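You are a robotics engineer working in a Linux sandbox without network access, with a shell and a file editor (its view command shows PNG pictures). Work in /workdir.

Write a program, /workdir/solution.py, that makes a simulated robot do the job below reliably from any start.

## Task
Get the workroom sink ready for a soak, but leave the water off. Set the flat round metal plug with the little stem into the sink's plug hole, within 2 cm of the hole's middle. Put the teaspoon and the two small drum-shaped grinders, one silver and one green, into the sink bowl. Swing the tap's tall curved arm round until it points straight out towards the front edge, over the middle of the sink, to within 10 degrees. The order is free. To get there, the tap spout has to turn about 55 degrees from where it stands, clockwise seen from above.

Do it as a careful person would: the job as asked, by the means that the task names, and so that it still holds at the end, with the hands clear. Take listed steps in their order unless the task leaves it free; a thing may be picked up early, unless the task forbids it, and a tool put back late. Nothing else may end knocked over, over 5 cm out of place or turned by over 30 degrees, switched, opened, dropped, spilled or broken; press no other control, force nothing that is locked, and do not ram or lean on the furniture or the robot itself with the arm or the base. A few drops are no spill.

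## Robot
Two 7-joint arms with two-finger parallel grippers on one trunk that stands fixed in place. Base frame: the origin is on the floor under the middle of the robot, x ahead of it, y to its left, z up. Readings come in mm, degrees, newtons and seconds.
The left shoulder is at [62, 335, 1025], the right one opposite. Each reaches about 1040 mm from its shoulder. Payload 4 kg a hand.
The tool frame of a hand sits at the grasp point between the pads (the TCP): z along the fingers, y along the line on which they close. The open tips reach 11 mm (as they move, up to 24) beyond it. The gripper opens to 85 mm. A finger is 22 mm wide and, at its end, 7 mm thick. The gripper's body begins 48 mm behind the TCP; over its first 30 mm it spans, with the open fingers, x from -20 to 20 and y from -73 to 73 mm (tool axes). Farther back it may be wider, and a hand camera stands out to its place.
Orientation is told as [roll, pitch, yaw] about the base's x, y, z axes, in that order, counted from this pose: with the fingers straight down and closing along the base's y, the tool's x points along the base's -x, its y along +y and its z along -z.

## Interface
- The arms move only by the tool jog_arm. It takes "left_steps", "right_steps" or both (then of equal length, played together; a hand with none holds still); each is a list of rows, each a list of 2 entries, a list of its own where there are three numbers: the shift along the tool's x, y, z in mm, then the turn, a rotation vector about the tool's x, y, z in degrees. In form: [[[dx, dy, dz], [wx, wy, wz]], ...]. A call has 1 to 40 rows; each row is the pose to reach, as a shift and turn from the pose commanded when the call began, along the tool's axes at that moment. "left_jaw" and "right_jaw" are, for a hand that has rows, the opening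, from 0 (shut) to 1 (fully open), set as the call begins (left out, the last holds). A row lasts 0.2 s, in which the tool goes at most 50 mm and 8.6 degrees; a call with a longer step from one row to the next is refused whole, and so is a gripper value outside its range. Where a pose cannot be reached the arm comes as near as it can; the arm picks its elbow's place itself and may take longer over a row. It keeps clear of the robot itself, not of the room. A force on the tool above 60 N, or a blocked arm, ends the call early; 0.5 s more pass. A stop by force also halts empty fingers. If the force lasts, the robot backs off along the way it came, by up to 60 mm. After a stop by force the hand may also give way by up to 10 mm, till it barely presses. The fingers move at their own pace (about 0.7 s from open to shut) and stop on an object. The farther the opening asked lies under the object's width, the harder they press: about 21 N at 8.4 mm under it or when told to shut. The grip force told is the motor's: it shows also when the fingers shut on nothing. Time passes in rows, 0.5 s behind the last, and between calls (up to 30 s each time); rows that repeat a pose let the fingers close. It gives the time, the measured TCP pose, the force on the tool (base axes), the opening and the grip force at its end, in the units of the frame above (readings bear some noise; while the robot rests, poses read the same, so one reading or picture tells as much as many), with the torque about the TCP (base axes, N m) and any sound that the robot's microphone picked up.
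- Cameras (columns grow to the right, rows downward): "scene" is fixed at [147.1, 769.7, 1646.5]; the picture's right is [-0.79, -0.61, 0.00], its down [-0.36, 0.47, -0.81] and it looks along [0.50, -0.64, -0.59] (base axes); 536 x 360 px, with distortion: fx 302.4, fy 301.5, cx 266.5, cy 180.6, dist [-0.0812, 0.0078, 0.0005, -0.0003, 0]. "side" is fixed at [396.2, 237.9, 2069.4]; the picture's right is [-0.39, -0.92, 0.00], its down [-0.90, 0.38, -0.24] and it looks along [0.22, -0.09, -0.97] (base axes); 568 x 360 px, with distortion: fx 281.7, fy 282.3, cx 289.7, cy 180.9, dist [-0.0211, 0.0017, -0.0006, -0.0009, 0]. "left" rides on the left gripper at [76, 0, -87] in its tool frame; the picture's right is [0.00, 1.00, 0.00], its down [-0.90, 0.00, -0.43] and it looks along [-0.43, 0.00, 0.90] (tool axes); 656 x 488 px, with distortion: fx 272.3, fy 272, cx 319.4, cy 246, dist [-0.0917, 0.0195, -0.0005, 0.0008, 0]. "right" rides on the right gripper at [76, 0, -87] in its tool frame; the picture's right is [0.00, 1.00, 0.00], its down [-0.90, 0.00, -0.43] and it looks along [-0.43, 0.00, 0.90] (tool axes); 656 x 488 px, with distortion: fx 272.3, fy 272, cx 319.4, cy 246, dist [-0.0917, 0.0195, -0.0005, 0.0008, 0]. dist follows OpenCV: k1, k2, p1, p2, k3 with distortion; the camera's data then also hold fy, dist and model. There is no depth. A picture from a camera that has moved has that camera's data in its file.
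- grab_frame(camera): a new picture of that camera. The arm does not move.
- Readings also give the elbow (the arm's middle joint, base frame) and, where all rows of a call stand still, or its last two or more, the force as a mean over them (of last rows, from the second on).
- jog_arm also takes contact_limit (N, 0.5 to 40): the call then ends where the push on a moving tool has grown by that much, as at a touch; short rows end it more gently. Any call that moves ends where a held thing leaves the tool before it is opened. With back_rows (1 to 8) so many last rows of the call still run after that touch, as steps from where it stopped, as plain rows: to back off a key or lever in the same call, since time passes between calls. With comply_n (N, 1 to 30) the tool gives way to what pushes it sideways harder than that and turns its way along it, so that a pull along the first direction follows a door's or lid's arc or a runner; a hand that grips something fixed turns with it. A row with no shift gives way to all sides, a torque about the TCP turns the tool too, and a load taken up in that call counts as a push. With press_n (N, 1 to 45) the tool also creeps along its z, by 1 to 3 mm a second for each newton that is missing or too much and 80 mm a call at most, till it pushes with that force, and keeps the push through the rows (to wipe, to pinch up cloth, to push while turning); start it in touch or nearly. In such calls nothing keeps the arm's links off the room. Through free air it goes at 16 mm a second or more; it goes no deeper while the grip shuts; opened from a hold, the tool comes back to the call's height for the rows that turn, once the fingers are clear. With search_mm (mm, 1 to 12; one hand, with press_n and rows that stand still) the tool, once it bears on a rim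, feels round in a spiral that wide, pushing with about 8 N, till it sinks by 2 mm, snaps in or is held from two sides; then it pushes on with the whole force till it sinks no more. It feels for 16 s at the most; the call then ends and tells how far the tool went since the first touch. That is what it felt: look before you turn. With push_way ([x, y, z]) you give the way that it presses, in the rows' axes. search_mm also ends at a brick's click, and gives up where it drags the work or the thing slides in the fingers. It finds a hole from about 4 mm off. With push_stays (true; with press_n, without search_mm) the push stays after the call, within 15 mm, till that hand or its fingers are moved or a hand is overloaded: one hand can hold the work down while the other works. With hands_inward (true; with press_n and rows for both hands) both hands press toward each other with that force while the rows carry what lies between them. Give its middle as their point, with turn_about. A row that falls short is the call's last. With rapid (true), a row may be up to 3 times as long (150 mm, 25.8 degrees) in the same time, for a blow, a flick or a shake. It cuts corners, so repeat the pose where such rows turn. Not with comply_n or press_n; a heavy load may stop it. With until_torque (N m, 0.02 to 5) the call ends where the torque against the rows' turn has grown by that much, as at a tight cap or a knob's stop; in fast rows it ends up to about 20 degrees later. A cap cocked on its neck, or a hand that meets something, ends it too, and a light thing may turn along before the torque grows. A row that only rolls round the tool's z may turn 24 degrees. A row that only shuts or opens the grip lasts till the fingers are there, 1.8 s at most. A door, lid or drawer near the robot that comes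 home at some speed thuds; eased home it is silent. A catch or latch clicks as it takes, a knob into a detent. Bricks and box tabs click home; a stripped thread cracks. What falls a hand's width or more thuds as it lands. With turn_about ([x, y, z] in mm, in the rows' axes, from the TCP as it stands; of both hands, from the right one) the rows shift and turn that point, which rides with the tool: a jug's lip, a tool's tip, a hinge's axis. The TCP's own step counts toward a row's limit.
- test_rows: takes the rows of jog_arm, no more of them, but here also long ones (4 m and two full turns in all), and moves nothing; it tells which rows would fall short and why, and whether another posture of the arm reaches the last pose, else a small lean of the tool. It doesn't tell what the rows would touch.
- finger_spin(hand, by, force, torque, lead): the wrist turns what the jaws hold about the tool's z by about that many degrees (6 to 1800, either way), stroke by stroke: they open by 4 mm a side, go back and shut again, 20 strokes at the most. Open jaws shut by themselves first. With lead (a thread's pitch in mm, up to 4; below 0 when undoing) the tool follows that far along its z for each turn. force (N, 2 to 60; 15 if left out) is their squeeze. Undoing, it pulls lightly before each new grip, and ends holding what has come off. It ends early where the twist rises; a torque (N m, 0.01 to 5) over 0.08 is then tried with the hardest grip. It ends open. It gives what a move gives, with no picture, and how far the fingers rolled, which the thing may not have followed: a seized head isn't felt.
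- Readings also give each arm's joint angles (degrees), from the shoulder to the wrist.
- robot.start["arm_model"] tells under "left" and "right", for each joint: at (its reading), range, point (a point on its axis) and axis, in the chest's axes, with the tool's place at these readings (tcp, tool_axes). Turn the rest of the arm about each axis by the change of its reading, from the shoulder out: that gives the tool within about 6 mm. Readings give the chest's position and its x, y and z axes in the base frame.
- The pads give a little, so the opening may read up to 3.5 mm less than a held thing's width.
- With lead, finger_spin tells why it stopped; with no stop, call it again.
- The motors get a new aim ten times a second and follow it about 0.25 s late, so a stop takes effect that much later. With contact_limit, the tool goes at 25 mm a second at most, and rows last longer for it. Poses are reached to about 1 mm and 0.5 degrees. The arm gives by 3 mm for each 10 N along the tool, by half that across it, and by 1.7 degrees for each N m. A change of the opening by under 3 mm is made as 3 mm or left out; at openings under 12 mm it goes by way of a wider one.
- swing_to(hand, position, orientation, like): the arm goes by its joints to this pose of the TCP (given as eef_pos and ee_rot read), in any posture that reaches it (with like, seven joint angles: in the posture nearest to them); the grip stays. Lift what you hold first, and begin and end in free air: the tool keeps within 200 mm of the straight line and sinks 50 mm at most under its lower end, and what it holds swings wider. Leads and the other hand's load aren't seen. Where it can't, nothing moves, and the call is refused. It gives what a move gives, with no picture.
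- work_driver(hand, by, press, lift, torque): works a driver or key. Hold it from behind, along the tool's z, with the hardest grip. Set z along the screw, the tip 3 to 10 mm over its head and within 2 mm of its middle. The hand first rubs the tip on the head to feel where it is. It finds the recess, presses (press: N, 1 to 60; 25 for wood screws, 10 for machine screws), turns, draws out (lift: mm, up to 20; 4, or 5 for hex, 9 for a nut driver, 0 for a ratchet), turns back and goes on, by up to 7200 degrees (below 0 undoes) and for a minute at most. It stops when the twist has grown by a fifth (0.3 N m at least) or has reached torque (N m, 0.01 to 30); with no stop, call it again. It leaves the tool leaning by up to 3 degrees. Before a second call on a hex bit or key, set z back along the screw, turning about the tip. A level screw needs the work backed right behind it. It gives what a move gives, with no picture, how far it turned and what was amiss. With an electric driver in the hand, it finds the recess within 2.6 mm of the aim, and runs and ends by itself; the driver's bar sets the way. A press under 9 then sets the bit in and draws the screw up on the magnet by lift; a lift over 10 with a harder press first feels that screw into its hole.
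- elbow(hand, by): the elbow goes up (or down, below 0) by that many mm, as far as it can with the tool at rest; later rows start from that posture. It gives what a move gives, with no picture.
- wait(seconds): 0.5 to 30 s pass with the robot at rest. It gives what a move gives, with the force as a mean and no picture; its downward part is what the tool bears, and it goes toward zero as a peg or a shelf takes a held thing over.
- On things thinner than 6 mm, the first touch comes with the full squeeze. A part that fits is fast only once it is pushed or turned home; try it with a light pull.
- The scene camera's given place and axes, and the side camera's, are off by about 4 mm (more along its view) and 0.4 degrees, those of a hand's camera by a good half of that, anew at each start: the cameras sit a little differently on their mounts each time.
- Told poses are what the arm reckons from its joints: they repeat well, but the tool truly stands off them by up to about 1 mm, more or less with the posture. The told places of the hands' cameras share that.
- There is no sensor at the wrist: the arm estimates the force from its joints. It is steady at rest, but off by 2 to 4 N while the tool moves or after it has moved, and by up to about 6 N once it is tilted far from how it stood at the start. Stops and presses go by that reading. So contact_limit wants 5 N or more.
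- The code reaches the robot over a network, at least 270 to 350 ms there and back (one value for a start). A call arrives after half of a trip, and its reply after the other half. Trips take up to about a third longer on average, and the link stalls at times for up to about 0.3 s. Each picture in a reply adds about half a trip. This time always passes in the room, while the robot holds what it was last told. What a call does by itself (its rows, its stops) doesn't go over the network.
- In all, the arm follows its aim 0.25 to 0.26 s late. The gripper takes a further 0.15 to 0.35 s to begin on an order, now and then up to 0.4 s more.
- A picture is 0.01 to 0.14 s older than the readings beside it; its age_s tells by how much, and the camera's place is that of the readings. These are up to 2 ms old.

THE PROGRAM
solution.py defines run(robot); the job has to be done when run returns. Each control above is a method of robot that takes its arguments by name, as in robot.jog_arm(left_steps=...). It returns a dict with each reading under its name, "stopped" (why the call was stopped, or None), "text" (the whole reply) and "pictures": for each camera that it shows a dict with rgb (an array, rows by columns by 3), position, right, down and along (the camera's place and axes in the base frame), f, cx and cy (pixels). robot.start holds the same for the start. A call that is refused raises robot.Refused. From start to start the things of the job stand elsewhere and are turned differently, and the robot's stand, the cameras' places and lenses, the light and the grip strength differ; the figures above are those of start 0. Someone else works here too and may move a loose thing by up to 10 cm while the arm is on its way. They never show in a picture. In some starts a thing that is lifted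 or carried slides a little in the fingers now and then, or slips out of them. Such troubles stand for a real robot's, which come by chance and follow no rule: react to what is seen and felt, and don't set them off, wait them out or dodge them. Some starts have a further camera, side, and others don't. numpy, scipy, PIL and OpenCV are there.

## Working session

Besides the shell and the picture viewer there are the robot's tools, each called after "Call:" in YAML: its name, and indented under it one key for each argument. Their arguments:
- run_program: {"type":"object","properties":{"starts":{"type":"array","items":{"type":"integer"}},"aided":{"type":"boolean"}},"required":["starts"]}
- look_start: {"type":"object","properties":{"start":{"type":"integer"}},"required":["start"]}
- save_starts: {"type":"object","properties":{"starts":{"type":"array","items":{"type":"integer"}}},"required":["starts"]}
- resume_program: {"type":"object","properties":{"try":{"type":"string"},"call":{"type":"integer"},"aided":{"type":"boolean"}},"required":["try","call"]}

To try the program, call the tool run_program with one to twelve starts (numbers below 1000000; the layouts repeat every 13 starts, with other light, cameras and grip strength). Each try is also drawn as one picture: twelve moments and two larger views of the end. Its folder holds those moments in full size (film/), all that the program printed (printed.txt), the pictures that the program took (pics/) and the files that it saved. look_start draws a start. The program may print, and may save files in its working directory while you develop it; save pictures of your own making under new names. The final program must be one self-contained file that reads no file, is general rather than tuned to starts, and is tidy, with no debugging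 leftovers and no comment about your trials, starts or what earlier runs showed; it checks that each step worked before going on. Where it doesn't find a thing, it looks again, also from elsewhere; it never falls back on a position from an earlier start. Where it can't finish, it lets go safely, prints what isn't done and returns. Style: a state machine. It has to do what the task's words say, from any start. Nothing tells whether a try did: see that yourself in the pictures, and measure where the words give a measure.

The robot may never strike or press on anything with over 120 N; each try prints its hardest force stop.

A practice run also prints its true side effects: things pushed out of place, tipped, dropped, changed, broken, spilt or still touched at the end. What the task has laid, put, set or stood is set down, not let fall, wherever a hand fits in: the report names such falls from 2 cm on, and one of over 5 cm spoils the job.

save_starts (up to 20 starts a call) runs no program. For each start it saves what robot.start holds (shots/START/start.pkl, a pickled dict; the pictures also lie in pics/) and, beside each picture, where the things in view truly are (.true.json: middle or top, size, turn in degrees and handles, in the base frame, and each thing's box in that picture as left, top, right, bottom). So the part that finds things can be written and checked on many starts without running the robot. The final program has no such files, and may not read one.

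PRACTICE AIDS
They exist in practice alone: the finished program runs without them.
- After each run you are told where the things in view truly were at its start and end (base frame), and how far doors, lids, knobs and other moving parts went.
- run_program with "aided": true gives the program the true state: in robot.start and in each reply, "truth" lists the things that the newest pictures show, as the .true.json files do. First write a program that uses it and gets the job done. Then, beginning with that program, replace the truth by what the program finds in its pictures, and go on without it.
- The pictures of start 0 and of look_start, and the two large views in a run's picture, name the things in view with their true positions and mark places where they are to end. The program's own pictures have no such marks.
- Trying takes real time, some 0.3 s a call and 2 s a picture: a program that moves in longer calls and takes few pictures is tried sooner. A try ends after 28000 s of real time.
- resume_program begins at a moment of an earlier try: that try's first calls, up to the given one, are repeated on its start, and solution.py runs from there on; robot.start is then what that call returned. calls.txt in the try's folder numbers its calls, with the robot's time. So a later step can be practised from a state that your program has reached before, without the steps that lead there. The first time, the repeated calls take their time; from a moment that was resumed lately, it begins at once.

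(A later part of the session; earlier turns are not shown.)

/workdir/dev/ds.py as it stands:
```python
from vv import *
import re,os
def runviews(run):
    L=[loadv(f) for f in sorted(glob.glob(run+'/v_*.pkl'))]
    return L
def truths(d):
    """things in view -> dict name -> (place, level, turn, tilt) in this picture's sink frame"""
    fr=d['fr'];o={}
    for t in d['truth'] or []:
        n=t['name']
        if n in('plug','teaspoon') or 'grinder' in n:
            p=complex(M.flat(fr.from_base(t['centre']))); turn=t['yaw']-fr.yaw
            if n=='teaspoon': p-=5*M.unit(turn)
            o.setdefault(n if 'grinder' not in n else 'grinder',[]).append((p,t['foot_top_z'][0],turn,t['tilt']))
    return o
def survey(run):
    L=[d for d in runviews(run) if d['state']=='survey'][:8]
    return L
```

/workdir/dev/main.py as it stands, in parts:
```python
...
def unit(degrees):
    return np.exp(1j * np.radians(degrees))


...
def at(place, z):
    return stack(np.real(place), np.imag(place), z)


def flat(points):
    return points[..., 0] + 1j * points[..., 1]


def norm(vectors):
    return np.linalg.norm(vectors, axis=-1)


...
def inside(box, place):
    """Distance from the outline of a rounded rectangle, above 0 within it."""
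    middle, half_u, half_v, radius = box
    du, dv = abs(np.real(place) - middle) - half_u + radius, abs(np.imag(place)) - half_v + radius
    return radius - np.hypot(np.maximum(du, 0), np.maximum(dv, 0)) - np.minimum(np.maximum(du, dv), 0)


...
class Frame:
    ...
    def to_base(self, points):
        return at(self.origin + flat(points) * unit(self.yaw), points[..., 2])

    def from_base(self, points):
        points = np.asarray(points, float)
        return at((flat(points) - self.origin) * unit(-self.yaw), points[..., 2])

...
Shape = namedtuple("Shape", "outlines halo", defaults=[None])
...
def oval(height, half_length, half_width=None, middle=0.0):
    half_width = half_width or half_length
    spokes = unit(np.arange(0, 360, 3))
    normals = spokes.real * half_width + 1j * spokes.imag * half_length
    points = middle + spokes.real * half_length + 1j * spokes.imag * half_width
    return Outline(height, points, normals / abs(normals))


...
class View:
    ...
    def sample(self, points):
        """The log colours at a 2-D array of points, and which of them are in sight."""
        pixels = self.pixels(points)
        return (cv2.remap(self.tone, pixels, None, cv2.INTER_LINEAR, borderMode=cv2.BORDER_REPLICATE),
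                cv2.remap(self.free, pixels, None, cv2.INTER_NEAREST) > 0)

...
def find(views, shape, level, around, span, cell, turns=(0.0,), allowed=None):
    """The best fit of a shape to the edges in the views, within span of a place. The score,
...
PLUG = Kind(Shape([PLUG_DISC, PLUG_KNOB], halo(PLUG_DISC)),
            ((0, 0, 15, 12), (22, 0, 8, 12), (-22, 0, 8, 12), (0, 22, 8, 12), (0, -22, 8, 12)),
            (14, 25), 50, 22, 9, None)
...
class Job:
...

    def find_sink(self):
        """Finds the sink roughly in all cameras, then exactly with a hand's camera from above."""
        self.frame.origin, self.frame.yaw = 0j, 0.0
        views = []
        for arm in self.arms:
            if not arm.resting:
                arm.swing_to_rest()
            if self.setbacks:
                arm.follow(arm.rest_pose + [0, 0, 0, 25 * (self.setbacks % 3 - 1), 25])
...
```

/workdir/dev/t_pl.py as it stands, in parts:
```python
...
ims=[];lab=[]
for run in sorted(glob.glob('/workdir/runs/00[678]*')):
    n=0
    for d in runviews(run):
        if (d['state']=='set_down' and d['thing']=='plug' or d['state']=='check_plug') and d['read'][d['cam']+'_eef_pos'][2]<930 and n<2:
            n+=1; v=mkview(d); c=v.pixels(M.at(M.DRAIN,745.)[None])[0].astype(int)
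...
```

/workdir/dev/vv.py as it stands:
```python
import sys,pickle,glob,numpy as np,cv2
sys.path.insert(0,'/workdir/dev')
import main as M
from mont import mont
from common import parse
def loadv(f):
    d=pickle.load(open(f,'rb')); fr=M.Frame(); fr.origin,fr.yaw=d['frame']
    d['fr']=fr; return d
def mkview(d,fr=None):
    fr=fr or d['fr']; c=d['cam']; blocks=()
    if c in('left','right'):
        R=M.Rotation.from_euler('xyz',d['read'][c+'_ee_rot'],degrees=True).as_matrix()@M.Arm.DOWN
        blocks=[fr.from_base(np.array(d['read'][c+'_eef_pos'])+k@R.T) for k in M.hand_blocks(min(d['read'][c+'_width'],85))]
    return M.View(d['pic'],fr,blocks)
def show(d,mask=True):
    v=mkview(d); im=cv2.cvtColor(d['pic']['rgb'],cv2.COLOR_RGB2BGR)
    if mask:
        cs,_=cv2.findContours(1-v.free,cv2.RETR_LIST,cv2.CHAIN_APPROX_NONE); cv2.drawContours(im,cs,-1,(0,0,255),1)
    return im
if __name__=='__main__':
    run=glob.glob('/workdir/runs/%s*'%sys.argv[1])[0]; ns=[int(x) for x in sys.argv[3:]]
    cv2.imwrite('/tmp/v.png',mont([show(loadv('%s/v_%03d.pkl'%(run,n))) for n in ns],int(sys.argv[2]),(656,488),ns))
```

```bash
cd /workdir && for r in runs/00[678]*; do grep -H -B1 ' elbow ' $r/printed.txt | grep -v '^--' | sed -e 's/runs.//' -e 's/.printed.txt//' -e 's/ F \[.*//' | grep -v grab | cut -c1-150; done | head -150
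```

```text
008_start10-   #34 t87 jog_arm l n=26 sag 33 pose [24.4, 9.2, 813.7, -53.9, 40.1] q [-3, 70, -40, 55, 16, 31, 37]
008_start10:   #35 t89 elbow l n=0 sag 6 pose [23.8, 9.0, 813.5, -54.0, 40.0] q [4, 66, -20, 55, -17, 31, 57]
008_start11-   #134 t303 jog_arm r n=18 sag 49 pose [-104.5, -719.1, 1114.3, -3.0, 41.9] q [-67, 60, -69, 24, 36, 74, 34]
008_start11:   #135 t306 elbow r n=0 sag 16 pose [-104.6, -719.1, 1115.4, -3.1, 41.9] q [-63, 55, -30, 24, -3, 72, 42]
008_start11-   #148 t338 jog_arm l n=9 sag 42 pose [-241.9, 724.6, 1133.3, 4.1, 21.8] q [124, -40, 110, 58, 37, 81, 4]
008_start11:   #149 t340 elbow l n=0 sag 3 pose [-241.9, 724.6, 1133.1, 4.0, 21.9] q [136, -31, 148, 57, 9, 75, 20]
008_start11-   #154 t351 jog_arm r n=13 sag 52 pose [-27.4, -111.3, 1274.1, -16.1, 52.0] q [-139, -37, -106, 53, -30, 59, -9]
008_start11:   #155 t354 elbow r n=0 sag 3 pose [-26.8, -111.3, 1273.4, -16.1, 52.0] q [-166, -25, -174, 54, 27, 57, -38]
008_start11-   #159 t361 jog_arm r n=5 sag 85 pose [80.7, -179.9, 1171.8, 26.9, 50.0] q [-175, -55, -96, 41, -104, 84, 54]
008_start11:   #160 t362 elbow r n=0 sag 86 pose [80.5, -180.1, 1172.3, 27.0, 50.1] q [-175, -55, -96, 41, -104, 84, 54]
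008_start11-> check_spout plug
008_start11:   #167 t377 elbow r n=0 sag 76 pose [50.7, -194.5, 1198.9, 27.2, 50.0] q [-175, -50, -100, 45, -98, 85, 57]
008_start11-   #168 t379 jog_arm r n=8 sag 127 pose [-42.4, -106.4, 1288.7, -16.4, 52.1] q [-137, -51, -66, 53, -70, 77, 3]
008_start11:   #169 t384 elbow r n=0 sag 5 pose [-42.1, -106.6, 1288.4, -16.3, 51.9] q [-158, -24, -160, 54, 18, 58, -33]
008_start12-   #107 t213 jog_arm r n=20 sag 56 pose [-57.1, 73.0, 809.6, 65.4, 44.4] q [24, 83, -59, 34, 49, 36, 16]
008_start12:   #108 t217 elbow r n=0 sag 5 pose [-57.1, 72.6, 809.0, 65.4, 44.2] q [32, 75, -13, 35, -16, 32, 42]
008_start12-   #160 t338 jog_arm l n=31 sag 28 pose [21.0, -3.5, 815.6, 22.5, 40.0] q [39, 61, 38, 74, -14, 20, -35]
008_start12:   #161 t340 elbow l n=0 sag 6 pose [21.1, -3.6, 815.7, 22.5, 40.0] q [32, 58, 22, 74, 21, 21, -61]
008_start12-   #203 t418 jog_arm l n=7 sag 27 pose [-33.2, 555.3, 1088.0, 44.9, 42.1] q [-12, 54, 54, 39, -42, 57, 1]
008_start12:   #204 t421 elbow l n=0 sag 4 pose [-33.3, 555.5, 1088.4, 44.8, 42.1] q [-19, 50, 27, 38, -15, 53, -8]
008_start12-   #209 t433 jog_arm r n=13 sag 73 pose [-120.8, -759.1, 1097.9, 8.1, 47.3] q [-83, 39, -79, 94, 34, 33, 6]
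008_start12:   #210 t437 elbow r n=0 sag 6 pose [-120.4, -759.2, 1097.5, 8.1, 47.3] q [-57, 20, -28, 95, -35, 34, 62]
008_start12-   #224 t465 jog_arm r n=6 sag 38 pose [-7.4, -256.5, 1259.2, 37.2, 57.1] q [-13, 37, -62, 57, 35, 44, -3]
008_start12:   #225 t468 elbow r n=0 sag 4 pose [-7.2, -256.2, 1259.3, 37.2, 57.1] q [5, 28, -18, 58, -10, 40, 22]
008_start12-   #236 t504 jog_arm l n=7 sag 33 pose [-128.4, -44.4, 1288.7, 12.7, 51.9] q [78, 26, 83, 69, -14, 55, -16]
008_start12:   #237 t507 elbow l n=0 sag 4 pose [-127.8, -44.0, 1288.7, 12.7, 51.9] q [63, 16, 47, 69, 16, 55, -35]
008_start13-   #88 t186 jog_arm l n=5 sag 31 pose [-27.6, 574.4, 1101.0, 41.9, 37.2] q [1, 52, 53, 37, -31, 67, -16]
008_start13:   #89 t189 elbow l n=0 sag 5 pose [-27.7, 574.3, 1101.2, 42.0, 37.2] q [-10, 48, 12, 35, 9, 64, -29]
008_start13-   #94 t201 jog_arm r n=12 sag 75 pose [-105.3, -717.6, 1114.5, -4.0, 42.1] q [-54, 57, -75, 42, 50, 63, 10]
008_start13:   #95 t205 elbow r n=0 sag 6 pose [-105.4, -717.6, 1114.6, -4.0, 42.1] q [-37, 44, -4, 44, -22, 58, 38]
008_start13-   #169 t377 jog_arm r n=30 sag 36 pose [-81.7, -56.5, 809.8, 82.5, 28.2] q [4, 78, -48, 28, 21, 69, 66]
008_start13:   #170 t380 elbow r n=0 sag 7 pose [-81.5, -56.2, 809.5, 82.6, 28.2] q [11, 73, -9, 29, -20, 70, 77]
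008_start2-   #95 t224 jog_arm l n=11 sag 32 pose [5.0, -290.5, 1125.1, -46.3, 27.1] q [-35, 39, -51, 54, 31, 71, -4]
008_start2:   #96 t226 elbow l n=0 sag 5 pose [5.1, -289.3, 1125.4, -46.3, 27.1] q [-19, 32, -12, 55, 1, 67, 12]
008_start2-   #108 t254 jog_arm l n=23 sag 27 pose [-231.4, 396.3, 1135.7, 20.9, 21.7] q [10, -22, 81, 93, 20, 69, 5]
008_start2:   #109 t256 elbow l n=0 sag 5 pose [-231.5, 396.1, 1135.7, 20.9, 21.7] q [6, -10, 93, 93, 2, 66, 22]
008_start2-   #118 t281 jog_arm l n=18 sag 36 pose [-24.7, 655.7, 1114.1, 35.7, 32.0] q [67, -52, 119, 36, 46, 74, -1]
008_start2:   #119 t284 elbow l n=0 sag 6 pose [-24.6, 655.4, 1114.6, 35.8, 32.2] q [76, -46, 157, 36, 10, 68, 11]
008_start2-   #123 t295 jog_arm l n=33 sag 43 pose [-168.5, -543.1, 1117.0, -83.0, 32.2] q [168, -50, 118, 42, 37, 72, 13]
008_start2:   #124 t297 elbow l n=0 sag 14 pose [-168.2, -543.2, 1117.3, -83.0, 32.2] q [174, -44, 146, 42, 11, 69, 23]
008_start2-> search plug
008_start2:   #128 t305 elbow l n=0 sag 46 pose [-236.6, -562.6, 1161.7, -60.4, 35.1] q [175, -44, 112, 50, 58, 74, -27]
008_start2-   #129 t313 jog_arm l n=36 sag 79 pose [-25.4, 655.5, 1112.7, 36.0, 32.0] q [65, -59, 92, 37, 73, 82, -7]
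008_start2:   #130 t316 elbow l n=0 sag 5 pose [-25.1, 656.3, 1112.8, 36.0, 32.0] q [75, -46, 154, 36, 14, 68, 10]
008_start2-   #142 t333 jog_arm l n=12 sag 25 pose [-8.6, 416.6, 1132.5, 8.9, 22.1] q [73, -36, 126, 56, 25, 77, 10]
008_start2:   #143 t336 elbow l n=0 sag 2 pose [-8.6, 416.7, 1132.7, 8.4, 22.1] q [87, -30, 160, 56, 1, 75, 24]
008_start2-   #151 t349 jog_arm l n=14 sag 47 pose [-0.8, 67.8, 1002.8, -25.7, 21.9] q [88, -36, 112, 94, 34, 52, -1]
008_start2:   #152 t352 elbow l n=0 sag 3 pose [-1.4, 67.7, 1002.6, -25.7, 21.9] q [112, -22, 157, 93, -2, 47, 30]
008_start2-   #158 t362 jog_arm l n=6 sag 58 pose [-240.4, -34.9, 1002.4, 2.8, 21.6] q [77, 30, 122, 126, -31, 52, 12]
008_start2:   #159 t364 elbow l n=0 sag 6 pose [-240.3, -34.2, 1002.5, 2.7, 21.5] q [114, 11, 138, 126, 2, 42, -26]
008_start2-   #161 t368 jog_arm l n=11 sag 31 pose [5.0, -292.0, 1123.3, -46.9, 26.7] q [141, -39, 124, 56, 33, 71, -3]
008_start2:   #162 t370 elbow l n=0 sag 3 pose [4.6, -291.6, 1123.3, -46.6, 27.0] q [157, -32, 164, 56, 2, 66, 13]
008_start2-   #170 t382 jog_arm l n=9 sag 42 pose [27.5, -517.7, 1088.0, -71.0, 41.9] q [161, -61, 115, 28, 41, 65, 20]
008_start2:   #171 t385 elbow l n=0 sag 13 pose [27.1, -517.7, 1088.4, -70.8, 42.1] q [166, -56, 152, 28, 3, 62, 30]
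008_start2-> search plug
008_start2:   #175 t393 elbow l n=0 sag 65 pose [-149.0, -574.4, 1130.3, -35.2, 51.4] q [175, -50, 110, 62, 93, 70, -68]
008_start2-   #176 t396 jog_arm l n=9 sag 117 pose [-181.8, -285.2, 1132.8, -69.6, 22.0] q [128, -47, 75, 79, 54, 87, -15]
008_start2:   #177 t399 elbow l n=0 sag 7 pose [-181.6, -285.5, 1132.8, -69.7, 21.9] q [139, -18, 133, 79, 6, 68, 21]
008_start2-   #185 t411 jog_arm l n=8 sag 31 pose [4.9, -291.4, 1125.4, -46.7, 27.3] q [140, -39, 124, 57, 33, 70, -3]
008_start2:   #186 t413 elbow l n=0 sag 3 pose [4.7, -291.3, 1124.9, -46.6, 27.3] q [157, -32, 164, 56, 2, 66, 13]
008_start2-   #190 t420 jog_arm l n=11 sag 36 pose [-167.8, -542.6, 1115.0, -83.1, 32.1] q [168, -49, 122, 43, 33, 71, 14]
008_start2:   #191 t422 elbow l n=0 sag 15 pose [-167.3, -542.7, 1115.3, -83.2, 32.1] q [174, -44, 144, 42, 13, 69, 23]
008_start2-> search plug
008_start2:   #195 t429 elbow l n=0 sag 45 pose [-236.7, -560.8, 1159.6, -60.3, 34.8] q [175, -44, 113, 50, 57, 73, -27]
008_start2-   #196 t432 jog_arm l n=11 sag 57 pose [5.9, -290.8, 1124.1, -46.7, 27.4] q [136, -44, 107, 58, 48, 75, -10]
008_start2:   #197 t436 elbow l n=0 sag 55 pose [5.6, -291.2, 1124.0, -46.7, 27.3] q [137, -44, 108, 57, 47, 75, -10]
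008_start2:   #199 t439 elbow l n=0 sag 5 pose [5.4, -291.2, 1125.0, -46.7, 27.1] q [154, -32, 158, 56, 7, 66, 11]
008_start2-   #202 t443 jog_arm l n=5 sag 25 pose [5.5, -290.8, 1124.4, -47.0, 27.1] q [142, -38, 128, 57, 30, 70, -1]
008_start2:   #203 t445 elbow l n=0 sag 4 pose [4.9, -291.0, 1124.3, -46.9, 27.0] q [155, -32, 161, 56, 5, 66, 12]
008_start2-   #211 t457 jog_arm l n=9 sag 41 pose [28.7, -517.2, 1089.3, -70.4, 42.1] q [161, -61, 117, 28, 39, 65, 20]
008_start2:   #212 t460 elbow l n=0 sag 16 pose [28.3, -517.2, 1089.2, -70.4, 42.2] q [165, -56, 147, 28, 9, 62, 28]
008_start2-> search plug
008_start2:   #216 t468 elbow l n=0 sag 65 pose [-149.7, -573.8, 1130.2, -35.4, 51.5] q [175, -50, 111, 62, 92, 70, -68]
008_start2-   #217 t470 jog_arm l n=9 sag 118 pose [-182.1, -286.3, 1131.7, -69.5, 22.3] q [128, -47, 75, 80, 54, 87, -15]
008_start2:   #218 t474 elbow l n=0 sag 5 pose [-182.3, -285.9, 1130.9, -69.5, 22.1] q [142, -17, 138, 79, 2, 68, 23]
008_start2-   #226 t485 jog_arm l n=8 sag 29 pose [5.0, -291.7, 1125.1, -46.6, 27.1] q [141, -39, 125, 57, 32, 70, -3]
008_start2:   #227 t487 elbow l n=0 sag 3 pose [4.9, -291.3, 1125.0, -46.4, 27.2] q [158, -32, 166, 56, 1, 66, 14]
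008_start2-   #231 t494 jog_arm l n=11 sag 36 pose [-165.2, -543.1, 1113.2, -82.6, 32.0] q [168, -49, 122, 43, 34, 71, 14]
008_start2:   #232 t496 elbow l n=0 sag 11 pose [-165.6, -543.9, 1113.4, -82.6, 32.1] q [175, -44, 148, 42, 10, 68, 23]
008_start2-> search plug
008_start2:   #236 t502 elbow l n=0 sag 47 pose [-236.7, -562.0, 1159.7, -59.8, 35.1] q [175, -44, 112, 50, 58, 73, -28]
008_start2-   #237 t506 jog_arm l n=11 sag 62 pose [5.8, -292.9, 1124.1, -46.9, 26.9] q [137, -46, 105, 56, 50, 77, -11]
008_start2:   #238 t509 elbow l n=0 sag 3 pose [6.1, -292.4, 1124.2, -46.9, 26.9] q [160, -32, 171, 55, -2, 67, 16]
008_start2-   #250 t528 jog_arm l n=9 sag 42 pose [25.4, -519.2, 1088.2, -71.1, 41.8] q [162, -61, 116, 27, 40, 65, 21]
008_start2:   #251 t530 elbow l n=0 sag 13 pose [26.8, -518.0, 1088.2, -71.0, 41.9] q [167, -56, 154, 27, 2, 63, 31]
008_start2-> search plug
008_start2:   #255 t540 elbow l n=0 sag 57 pose [-150.0, -572.7, 1130.9, -35.9, 51.4] q [175, -48, 115, 63, 89, 67, -68]
008_start2-   #256 t543 jog_arm l n=9 sag 105 pose [-181.6, -286.1, 1132.6, -69.6, 21.7] q [128, -45, 78, 79, 51, 85, -13]
008_start2:   #257 t546 elbow l n=0 sag 7 pose [-181.8, -286.2, 1132.5, -69.6, 21.8] q [141, -18, 135, 78, 5, 68, 22]
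008_start2-   #265 t560 jog_arm l n=8 sag 29 pose [5.4, -290.6, 1124.2, -46.4, 27.0] q [141, -39, 125, 57, 32, 70, -3]
008_start2:   #266 t562 elbow l n=0 sag 4 pose [5.0, -291.0, 1124.6, -46.4, 27.0] q [155, -32, 161, 56, 4, 66, 12]
008_start2-   #270 t568 jog_arm l n=11 sag 40 pose [-166.4, -542.6, 1114.2, -82.9, 32.0] q [168, -50, 120, 42, 35, 72, 14]
008_start2:   #271 t570 elbow l n=0 sag 14 pose [-166.2, -543.1, 1114.4, -82.8, 32.0] q [174, -45, 144, 42, 13, 69, 22]
008_start2-> search plug
008_start2:   #275 t578 elbow l n=0 sag 45 pose [-236.1, -561.7, 1159.5, -60.0, 35.2] q [175, -44, 113, 51, 58, 73, -28]
008_start2-   #276 t581 jog_arm l n=11 sag 59 pose [4.7, -290.7, 1122.2, -46.8, 26.8] q [137, -45, 107, 57, 48, 76, -10]
008_start2:   #277 t584 elbow l n=0 sag 3 pose [4.5, -291.1, 1122.4, -46.7, 26.8] q [160, -32, 172, 56, -4, 67, 16]
008_start2-   #289 t602 jog_arm l n=9 sag 40 pose [26.6, -519.2, 1088.0, -70.9, 41.9] q [162, -61, 118, 27, 39, 65, 21]
008_start2:   #290 t604 elbow l n=0 sag 13 pose [26.9, -518.7, 1089.0, -70.9, 42.0] q [166, -56, 149, 27, 6, 62, 29]
008_start2-> search plug
008_start2:   #294 t614 elbow l n=0 sag 66 pose [-150.1, -574.5, 1129.9, -35.4, 51.4] q [175, -50, 110, 62, 93, 70, -68]
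008_start2-   #295 t616 jog_arm l n=9 sag 119 pose [-182.2, -285.4, 1132.8, -69.6, 22.1] q [128, -47, 75, 79, 54, 87, -15]
008_start2:   #296 t620 elbow l n=0 sag 6 pose [-182.3, -285.9, 1132.7, -69.6, 21.9] q [142, -18, 137, 79, 3, 68, 23]
008_start2-   #304 t632 jog_arm l n=8 sag 30 pose [5.5, -291.1, 1123.1, -46.5, 27.0] q [141, -39, 125, 57, 32, 70, -3]
008_start2:   #305 t634 elbow l n=0 sag 3 pose [4.9, -291.5, 1123.3, -46.4, 27.1] q [157, -32, 166, 56, 1, 66, 14]
008_start2-   #309 t640 jog_arm l n=11 sag 35 pose [-167.3, -543.9, 1112.9, -82.8, 31.8] q [169, -49, 124, 42, 32, 71, 14]
008_start2:   #310 t642 elbow l n=0 sag 14 pose [-166.8, -543.6, 1113.4, -82.7, 31.8] q [174, -45, 145, 42, 12, 69, 22]
008_start2-> search plug
008_start2:   #314 t649 elbow l n=0 sag 46 pose [-236.7, -561.4, 1159.9, -59.9, 35.0] q [175, -44, 113, 50, 57, 73, -28]
008_start2-   #315 t652 jog_arm l n=11 sag 57 pose [6.2, -291.1, 1124.0, -46.7, 27.2] q [137, -45, 107, 57, 48, 75, -10]
008_start2:   #316 t655 elbow l n=0 sag 4 pose [5.8, -291.8, 1124.4, -46.7, 27.2] q [155, -32, 161, 56, 5, 66, 12]
008_start2-   #328 t672 jog_arm l n=9 sag 42 pose [27.3, -517.6, 1088.2, -70.8, 42.1] q [161, -61, 117, 28, 39, 64, 21]
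008_start2:   #329 t674 elbow l n=0 sag 14 pose [27.3, -517.5, 1088.7, -70.6, 42.1] q [166, -56, 150, 28, 5, 62, 30]
008_start2-> search plug
008_start2:   #333 t684 elbow l n=0 sag 63 pose [-149.6, -573.7, 1129.2, -35.5, 51.4] q [175, -50, 112, 62, 92, 69, -68]
008_start2-   #334 t686 jog_arm l n=9 sag 115 pose [-181.5, -286.3, 1131.7, -69.4, 22.4] q [128, -47, 75, 80, 54, 86, -15]
008_start2:   #335 t690 elbow l n=0 sag 6 pose [-182.7, -286.8, 1131.3, -69.5, 22.1] q [140, -18, 135, 79, 4, 67, 22]
008_start2-   #343 t701 jog_arm l n=8 sag 30 pose [6.0, -291.3, 1124.0, -46.6, 27.2] q [141, -39, 125, 57, 32, 70, -3]
008_start2:   #344 t704 elbow l n=0 sag 3 pose [5.6, -291.4, 1124.3, -46.5, 27.2] q [157, -32, 165, 56, 2, 66, 13]
008_start2-   #348 t710 jog_arm l n=11 sag 36 pose [-164.7, -542.9, 1114.9, -82.9, 32.2] q [168, -49, 122, 42, 33, 71, 15]
008_start2:   #349 t712 elbow l n=0 sag 12 pose [-165.1, -543.2, 1114.7, -82.8, 32.0] q [175, -44, 147, 42, 10, 69, 24]
008_start2-> search plug
008_start2:   #353 t720 elbow l n=0 sag 46 pose [-235.9, -561.2, 1159.7, -60.3, 34.8] q [175, -44, 112, 50, 57, 73, -27]
008_start2-   #354 t723 jog_arm l n=11 sag 61 pose [5.2, -289.5, 1124.0, -46.6, 27.2] q [136, -45, 106, 57, 49, 76, -11]
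008_start2:   #355 t725 elbow l n=0 sag 11 pose [4.9, -290.6, 1124.6, -46.6, 27.2] q [148, -34, 145, 57, 16, 67, 6]
008_start2-   #359 t730 jog_arm l n=5 sag 30 pose [5.5, -291.4, 1123.5, -46.9, 27.1] q [141, -39, 125, 57, 33, 70, -3]
008_start2:   #360 t733 elbow l n=0 sag 5 pose [5.4, -292.0, 1123.8, -46.8, 27.0] q [155, -32, 160, 56, 5, 67, 12]
008_start2-   #368 t745 jog_arm l n=9 sag 41 pose [27.7, -517.9, 1088.8, -70.8, 41.7] q [162, -61, 116, 26, 40, 66, 21]
008_start2:   #369 t748 elbow l n=0 sag 13 pose [27.7, -517.9, 1088.8, -70.7, 42.0] q [167, -56, 153, 27, 2, 62, 30]
008_start2-> search plug
008_start2:   #373 t757 elbow l n=0 sag 66 pose [-150.1, -574.6, 1130.8, -35.2, 51.6] q [175, -50, 110, 62, 93, 70, -68]
008_start2-   #374 t760 jog_arm l n=9 sag 123 pose [-180.9, -284.8, 1132.9, -69.8, 22.0] q [128, -48, 74, 79, 55, 88, -15]
008_start2:   #375 t763 elbow l n=0 sag 4 pose [-181.0, -285.7, 1132.4, -69.8, 21.8] q [144, -17, 140, 78, 2, 68, 24]
008_start2-   #383 t775 jog_arm l n=8 sag 28 pose [5.3, -290.3, 1123.4, -46.4, 26.9] q [141, -38, 126, 57, 31, 70, -2]
008_start2:   #384 t777 elbow l n=0 sag 5 pose [5.1, -290.2, 1123.7, -46.3, 27.0] q [156, -32, 163, 56, 3, 67, 12]
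008_start2-   #388 t783 jog_arm l n=11 sag 37 pose [-165.6, -544.0, 1113.3, -82.6, 31.9] q [168, -49, 121, 42, 34, 72, 14]
008_start2:   #389 t785 elbow l n=0 sag 13 pose [-165.9, -543.8, 1113.4, -82.6, 32.0] q [174, -44, 146, 42, 12, 69, 22]
008_start2-> search plug
008_start2:   #393 t792 elbow l n=0 sag 53 pose [-236.5, -561.9, 1159.7, -60.2, 35.1] q [175, -45, 109, 51, 61, 75, -29]
008_start2-   #394 t795 jog_arm l n=11 sag 69 pose [4.2, -289.7, 1123.8, -46.6, 27.2] q [136, -47, 102, 58, 53, 77, -12]
008_start2:   #395 t798 elbow l n=0 sag 2 pose [3.7, -289.6, 1124.3, -46.4, 27.0] q [160, -31, 171, 56, -2, 66, 16]
008_start2-   #407 t815 jog_arm l n=9 sag 42 pose [28.5, -517.9, 1088.7, -70.7, 42.0] q [162, -61, 116, 27, 40, 65, 21]
008_start2:   #408 t818 elbow l n=0 sag 13 pose [27.5, -518.2, 1090.1, -70.7, 42.1] q [167, -56, 153, 27, 2, 62, 30]
008_start2-> search plug
008_start2:   #412 t826 elbow l n=0 sag 63 pose [-149.7, -573.9, 1129.5, -35.2, 51.5] q [175, -50, 112, 62, 92, 69, -68]
008_start2-   #413 t828 jog_arm l n=9 sag 115 pose [-180.6, -286.1, 1132.5, -69.8, 22.2] q [128, -47, 76, 79, 53, 86, -14]
008_start2:   #414 t831 elbow l n=0 sag 6 pose [-181.1, -285.4, 1133.0, -69.8, 21.9] q [141, -18, 136, 79, 4, 68, 22]
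008_start2-   #422 t843 jog_arm l n=8 sag 30 pose [5.0, -291.4, 1122.0, -46.7, 27.0] q [141, -39, 125, 57, 32, 70, -3]
008_start2:   #423 t846 elbow l n=0 sag 3 pose [4.9, -291.9, 1123.2, -46.7, 27.1] q [157, -32, 165, 56, 1, 66, 14]
008_start2-   #427 t852 jog_arm l n=11 sag 34 pose [-166.4, -543.8, 1113.1, -83.1, 32.1] q [168, -49, 123, 43, 32, 70, 15]
```

```bash
cd /workdir/dev && cat > t_pl2.py <<'EOF'
from ds import *
import collections
def plug_truth(L,i):
    for j in list(range(i,-1,-1)):
        t=truths(L[j]).get('plug')
        if t:
            p=L[j]['fr'].to_base(M.at(t[0][0],0.)); return complex(M.flat(L[i]['fr'].from_base(p))),t[0][1]
    for j in range(i,len(L)):
        t=truths(L[j]).get('plug')
        if t:
            p=L[j]['fr'].to_base(M.at(t[0][0],0.)); return complex(M.flat(L[i]['fr'].from_base(p))),t[0][1]
HOLE=M.Shape([M.oval(0,20.3)]); HOLE2=M.Shape([M.oval(0,20.3),M.oval(0,30.5)])
res=collections.defaultdict(list)
for run in sorted(glob.glob('/workdir/runs/00[678]*')):
    L=runviews(run); n=0
    for i,d in enumerate(L):
        if d['cam'] not in('left','right') or d['state']=='find_sink': continue
        v=mkview(d); ring=M.at(M.DRAIN+45*M.unit(np.arange(0,360,20.)),740.)[None]
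        if not v.sample(ring)[1].all(): continue
        # not hidden by the rim
        e=v.eye; cross=M.flat(e)+(M.flat(ring)-M.flat(e))*(e[2]-914)/(e[2]-740)
        if e[2]>914 and (M.inside(M.BOWL_MOUTH,cross)<0).any(): continue
        dist=M.norm(e-M.at(M.DRAIN,740.))
        if dist>560: continue
        p,z=plug_truth(L,i); seated=abs(p-M.DRAIN)<15
        if d['state']=='search':
            n+=1
            if n>8: continue
        h=M.find([v],HOLE,740,M.DRAIN,5+5j,1.25).score; h2=M.find([v],HOLE2,740,M.DRAIN,5+5j,1.25).score
        s=M.find([v],M.Shape(M.PLUG.shape.outlines),740,M.DRAIN,30+30j,1.5)
        res[seated].append((h,h2,s.score,dist,run[-11:],d['call'],d['state'],abs(s.place-p)))
for k in res:
    a=np.array([r[:4] for r in res[k]]); print('seated' if k else 'open',len(a))
    for lo,hi in((0,250),(250,380),(380,560)):
        b=a[(a[:,3]>=lo)&(a[:,3]<hi)]
        if len(b): print(lo,hi,len(b),'\n',np.percentile(b[:,:3],[0,5,50,95,100],axis=0).T.round(2))
print([ (r[4],r[5],r[6],round(r[2],2),round(r[3]),round(r[7])) for r in sorted(res[True],key=lambda r:r[2])[:15]])
EOF
python3 t_pl2.py
```

```text
seated 92
0 250 36 
 [[0.14 0.18 0.3  0.44 0.48]
 [0.17 0.19 0.3  0.43 0.44]
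 [0.54 0.56 0.65 0.75 0.79]]
250 380 22 
 [[0.24 0.26 0.32 0.44 0.45]
 [0.25 0.26 0.33 0.42 0.42]
 [0.43 0.46 0.57 0.65 0.68]]
380 560 34 
 [[0.13 0.15 0.29 0.41 0.45]
 [0.12 0.15 0.29 0.41 0.42]
 [0.31 0.42 0.53 0.61 0.62]]
open 13
0 250 5 
 [[0.83 0.84 0.85 0.95 0.97]
 [0.81 0.81 0.83 0.94 0.97]
 [0.48 0.49 0.53 0.56 0.56]]
250 380 3 
 [[0.85 0.85 0.89 0.95 0.96]
 [0.85 0.86 0.89 0.95 0.95]
 [0.44 0.44 0.47 0.47 0.47]]
380 560 5 
 [[0.94 0.94 0.95 0.96 0.96]
 [0.94 0.94 0.96 0.96 0.96]
 [0.43 0.44 0.49 0.65 0.66]]
[('/007_start4', 93, 'search', 0.31, 551, 6), ('008_start11', 111, 'search', 0.41, 438, 8), ('008_start13', 63, 'search', 0.42, 436, 7), ('008_start13', 57, 'search', 0.43, 376, 3), ('008_start13', 65, 'search', 0.43, 438, 2), ('/008_start2', 92, 'search', 0.43, 437, 5), ('/007_start3', 80, 'inspect_bowl', 0.43, 433, 4), ('/007_start4', 97, 'inspect_bowl', 0.44, 435, 2), ('/007_start4', 83, 'inspect_bowl', 0.44, 435, 1), ('/008_start2', 94, 'search', 0.45, 438, 8), ('/008_start2', 84, 'search', 0.46, 378, 1), ('008_start13', 59, 'search', 0.48, 372, 1), ('/008_start2', 90, 'search', 0.48, 373, 2), ('008_start11', 109, 'search', 0.48, 440, 5), ('/007_start4', 89, 'approach', 0.48, 438, 6)]
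```

```bash
cd /workdir/dev && cat > t_pl3.py <<'EOF'
from ds import *
import collections
from t_util import *
V={'none':M.Shape(M.PLUG.shape.outlines),'halo':M.PLUG.shape}
res=collections.defaultdict(list)
def ev(tag,views,p,z,level,around,span,cell,name):
    def ok(places):
        if level==740: return (M.inside(M.BOWL_FLOOR,places)>0)&(abs(places-M.DRAIN)>35)
        return (M.inside(M.BOWL_MOUTH,places)<10)&(places.real>M.FRONT_U)&(places.real<M.WALL_U)
    here=abs(z-level)<30
    for k,sh in V.items():
        if here and level==910 and abs((p-around).real)<span.real and abs((p-around).imag)<span.imag:
            t=M.find(views,sh,level,p,8+8j,cell); res[tag,k,'true'].append((t.score,name,np.round(p)))
        f=M.find(views,sh,level,around,span,cell,allowed=lambda q:ok(q)&((abs(q-p)>45)|(not here)))
        res[tag,k,'false'].append((f.score,name,np.round(f.place)))
for run in sorted(glob.glob('/workdir/runs/00[678]*')):
    L=runviews(run); name=run[-11:]
    S=[i for i,d in enumerate(L) if d['state']=='survey'][:8]
    p,z=plug_truth(L,S[-1]); ev('survey',[mkview(L[i]) for i in S],p,z,910,0j,320+740j,2.0,name)
    ns=0
    for i,d in enumerate(L):
        if d['cam'] not in('left','right'): continue
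        tcp=complex(M.flat(d['fr'].from_base(d['read'][d['cam']+'_eef_pos'])))
        if d['state']=='approach':
            p,z=plug_truth(L,i); ev('approach',[mkview(d)],p,z,910,tcp,120+120j,1.5,name+' %d'%d['call'])
        if d['state']=='search' and i+1<len(L) and L[i+1]['state']=='search' and L[i+1]['cam']==d['cam'] and ns<14 and (i-first(L,i))%2==0:
            ns+=1; p,z=plug_truth(L,i)
            for level in(910,740): ev('search%d'%level,[mkview(d),mkview(L[i+1])],p,z,level,tcp+80,200+200j,2.0,name+' %d'%d['call'])
for k in sorted(res):
    r=sorted(res[k],key=lambda x:x[0],reverse=k[2]=='false'); print(k,len(r),[(round(x[0],2),)+x[1:] for x in r[:4]])
EOF
cat > t_util.py <<'EOF'
from ds import *
def plug_truth(L,i):
    for j in list(range(i,-1,-1))+list(range(i,len(L))):
        t=truths(L[j]).get('plug')
        if t:
            p=L[j]['fr'].to_base(M.at(t[0][0],0.)); return complex(M.flat(L[i]['fr'].from_base(p))),t[0][1]
def first(L,i):
    while i>0 and L[i-1]['state']==L[i]['state']: i-=1
    return i
EOF
time python3 t_pl3.py
```

```text
('approach', 'halo', 'false') 74 [(0.18, '/007_start6 41', np.complex128(-127+478j)), (0.16, '008_start11 56', np.complex128(-195+235j)), (0.13, '008_start12 86', np.complex128(-220+363j)), (0.13, '/008_start7 53', np.complex128(-273+390j))]
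('approach', 'halo', 'true') 18 [(0.42, '/007_start5 28', np.complex128(217+373j)), (0.47, '/008_start7 26', np.complex128(-50+530j)), (0.48, '/008_start7 29', np.complex128(-50+530j)), (0.54, '008_start10 28', np.complex128(160+310j))]
('approach', 'none', 'false') 74 [(0.32, '/007_start6 41', np.complex128(-127+478j)), (0.32, '/007_start5 91', np.complex128(188-511j)), (0.31, '/008_start7 53', np.complex128(-273+390j)), (0.29, '/007_start1 54', np.complex128(-195-302j))]
('approach', 'none', 'true') 18 [(0.61, '/008_start7 26', np.complex128(-50+530j)), (0.63, '/007_start5 28', np.complex128(217+373j)), (0.67, '/008_start8 26', np.complex128(-56+468j)), (0.68, '/008_start7 29', np.complex128(-50+530j))]
('search740', 'halo', 'false') 63 [(0.09, '/007_start4 85', np.complex128(-52+100j)), (0.09, '/008_start8 76', np.complex128(100-131j)), (0.07, '/008_start2 97', np.complex128(52-129j)), (0.07, '/008_start2 105', np.complex128(71-102j))]
('search740', 'none', 'false') 63 [(0.27, '008_start12 136', np.complex128(-32-76j)), (0.26, '/008_start8 76', np.complex128(100-131j)), (0.26, '/008_start2 84', np.complex128(62-116j)), (0.25, '/008_start2 88', np.complex128(61-123j))]
('search910', 'halo', 'false') 63 [(0.12, '/008_start8 76', np.complex128(-159-387j)), (0.11, '/007_start6 59', np.complex128(-252-451j)), (0.09, '008_start13 145', np.complex128(83-352j)), (0.09, '008_start13 82', np.complex128(-185-431j))]
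('search910', 'halo', 'true') 2 [(0.45, '008_start11 38', np.complex128(129+372j)), (0.62, '008_start13 38', np.complex128(-203+369j))]
('search910', 'none', 'false') 63 [(0.36, '008_start11 113', np.complex128(210-497j)), (0.31, '008_start13 38', np.complex128(-250+532j)), (0.31, '008_start13 145', np.complex128(83-353j)), (0.3, '008_start13 72', np.complex128(215-512j))]
('search910', 'none', 'true') 2 [(0.57, '008_start11 38', np.complex128(129+372j)), (0.72, '008_start13 38', np.complex128(-203+369j))]
('survey', 'halo', 'false') 15 [(0.13, '/007_start4', np.complex128(248+0j)), (0.11, '/007_start1', np.complex128(-270+616j)), (0.11, '/006_start0', np.complex128(64-352j)), (0.1, '/008_start7', np.complex128(92-428j))]
('survey', 'halo', 'true') 15 [(0.23, '008_start12', np.complex128(115+306j)), (0.3, '008_start10', np.complex128(160+310j)), (0.34, '/007_start6', np.complex128(-270+293j)), (0.41, '008_start13', np.complex128(-201+373j))]
('survey', 'none', 'false') 15 [(0.31, '/007_start5', np.complex128(209-488j)), (0.31, '/007_start1', np.complex128(-270+616j)), (0.31, '/008_start8', np.complex128(215-502j)), (0.31, '/007_start6', np.complex128(218-490j))]
('survey', 'none', 'true') 15 [(0.4, '008_start12', np.complex128(115+306j)), (0.46, '/007_start6', np.complex128(-270+293j)), (0.48, '008_start10', np.complex128(160+310j)), (0.51, '008_start13', np.complex128(-201+373j))]
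real	0m41.087s
user	0m34.669s
sys	0m3.614s
```

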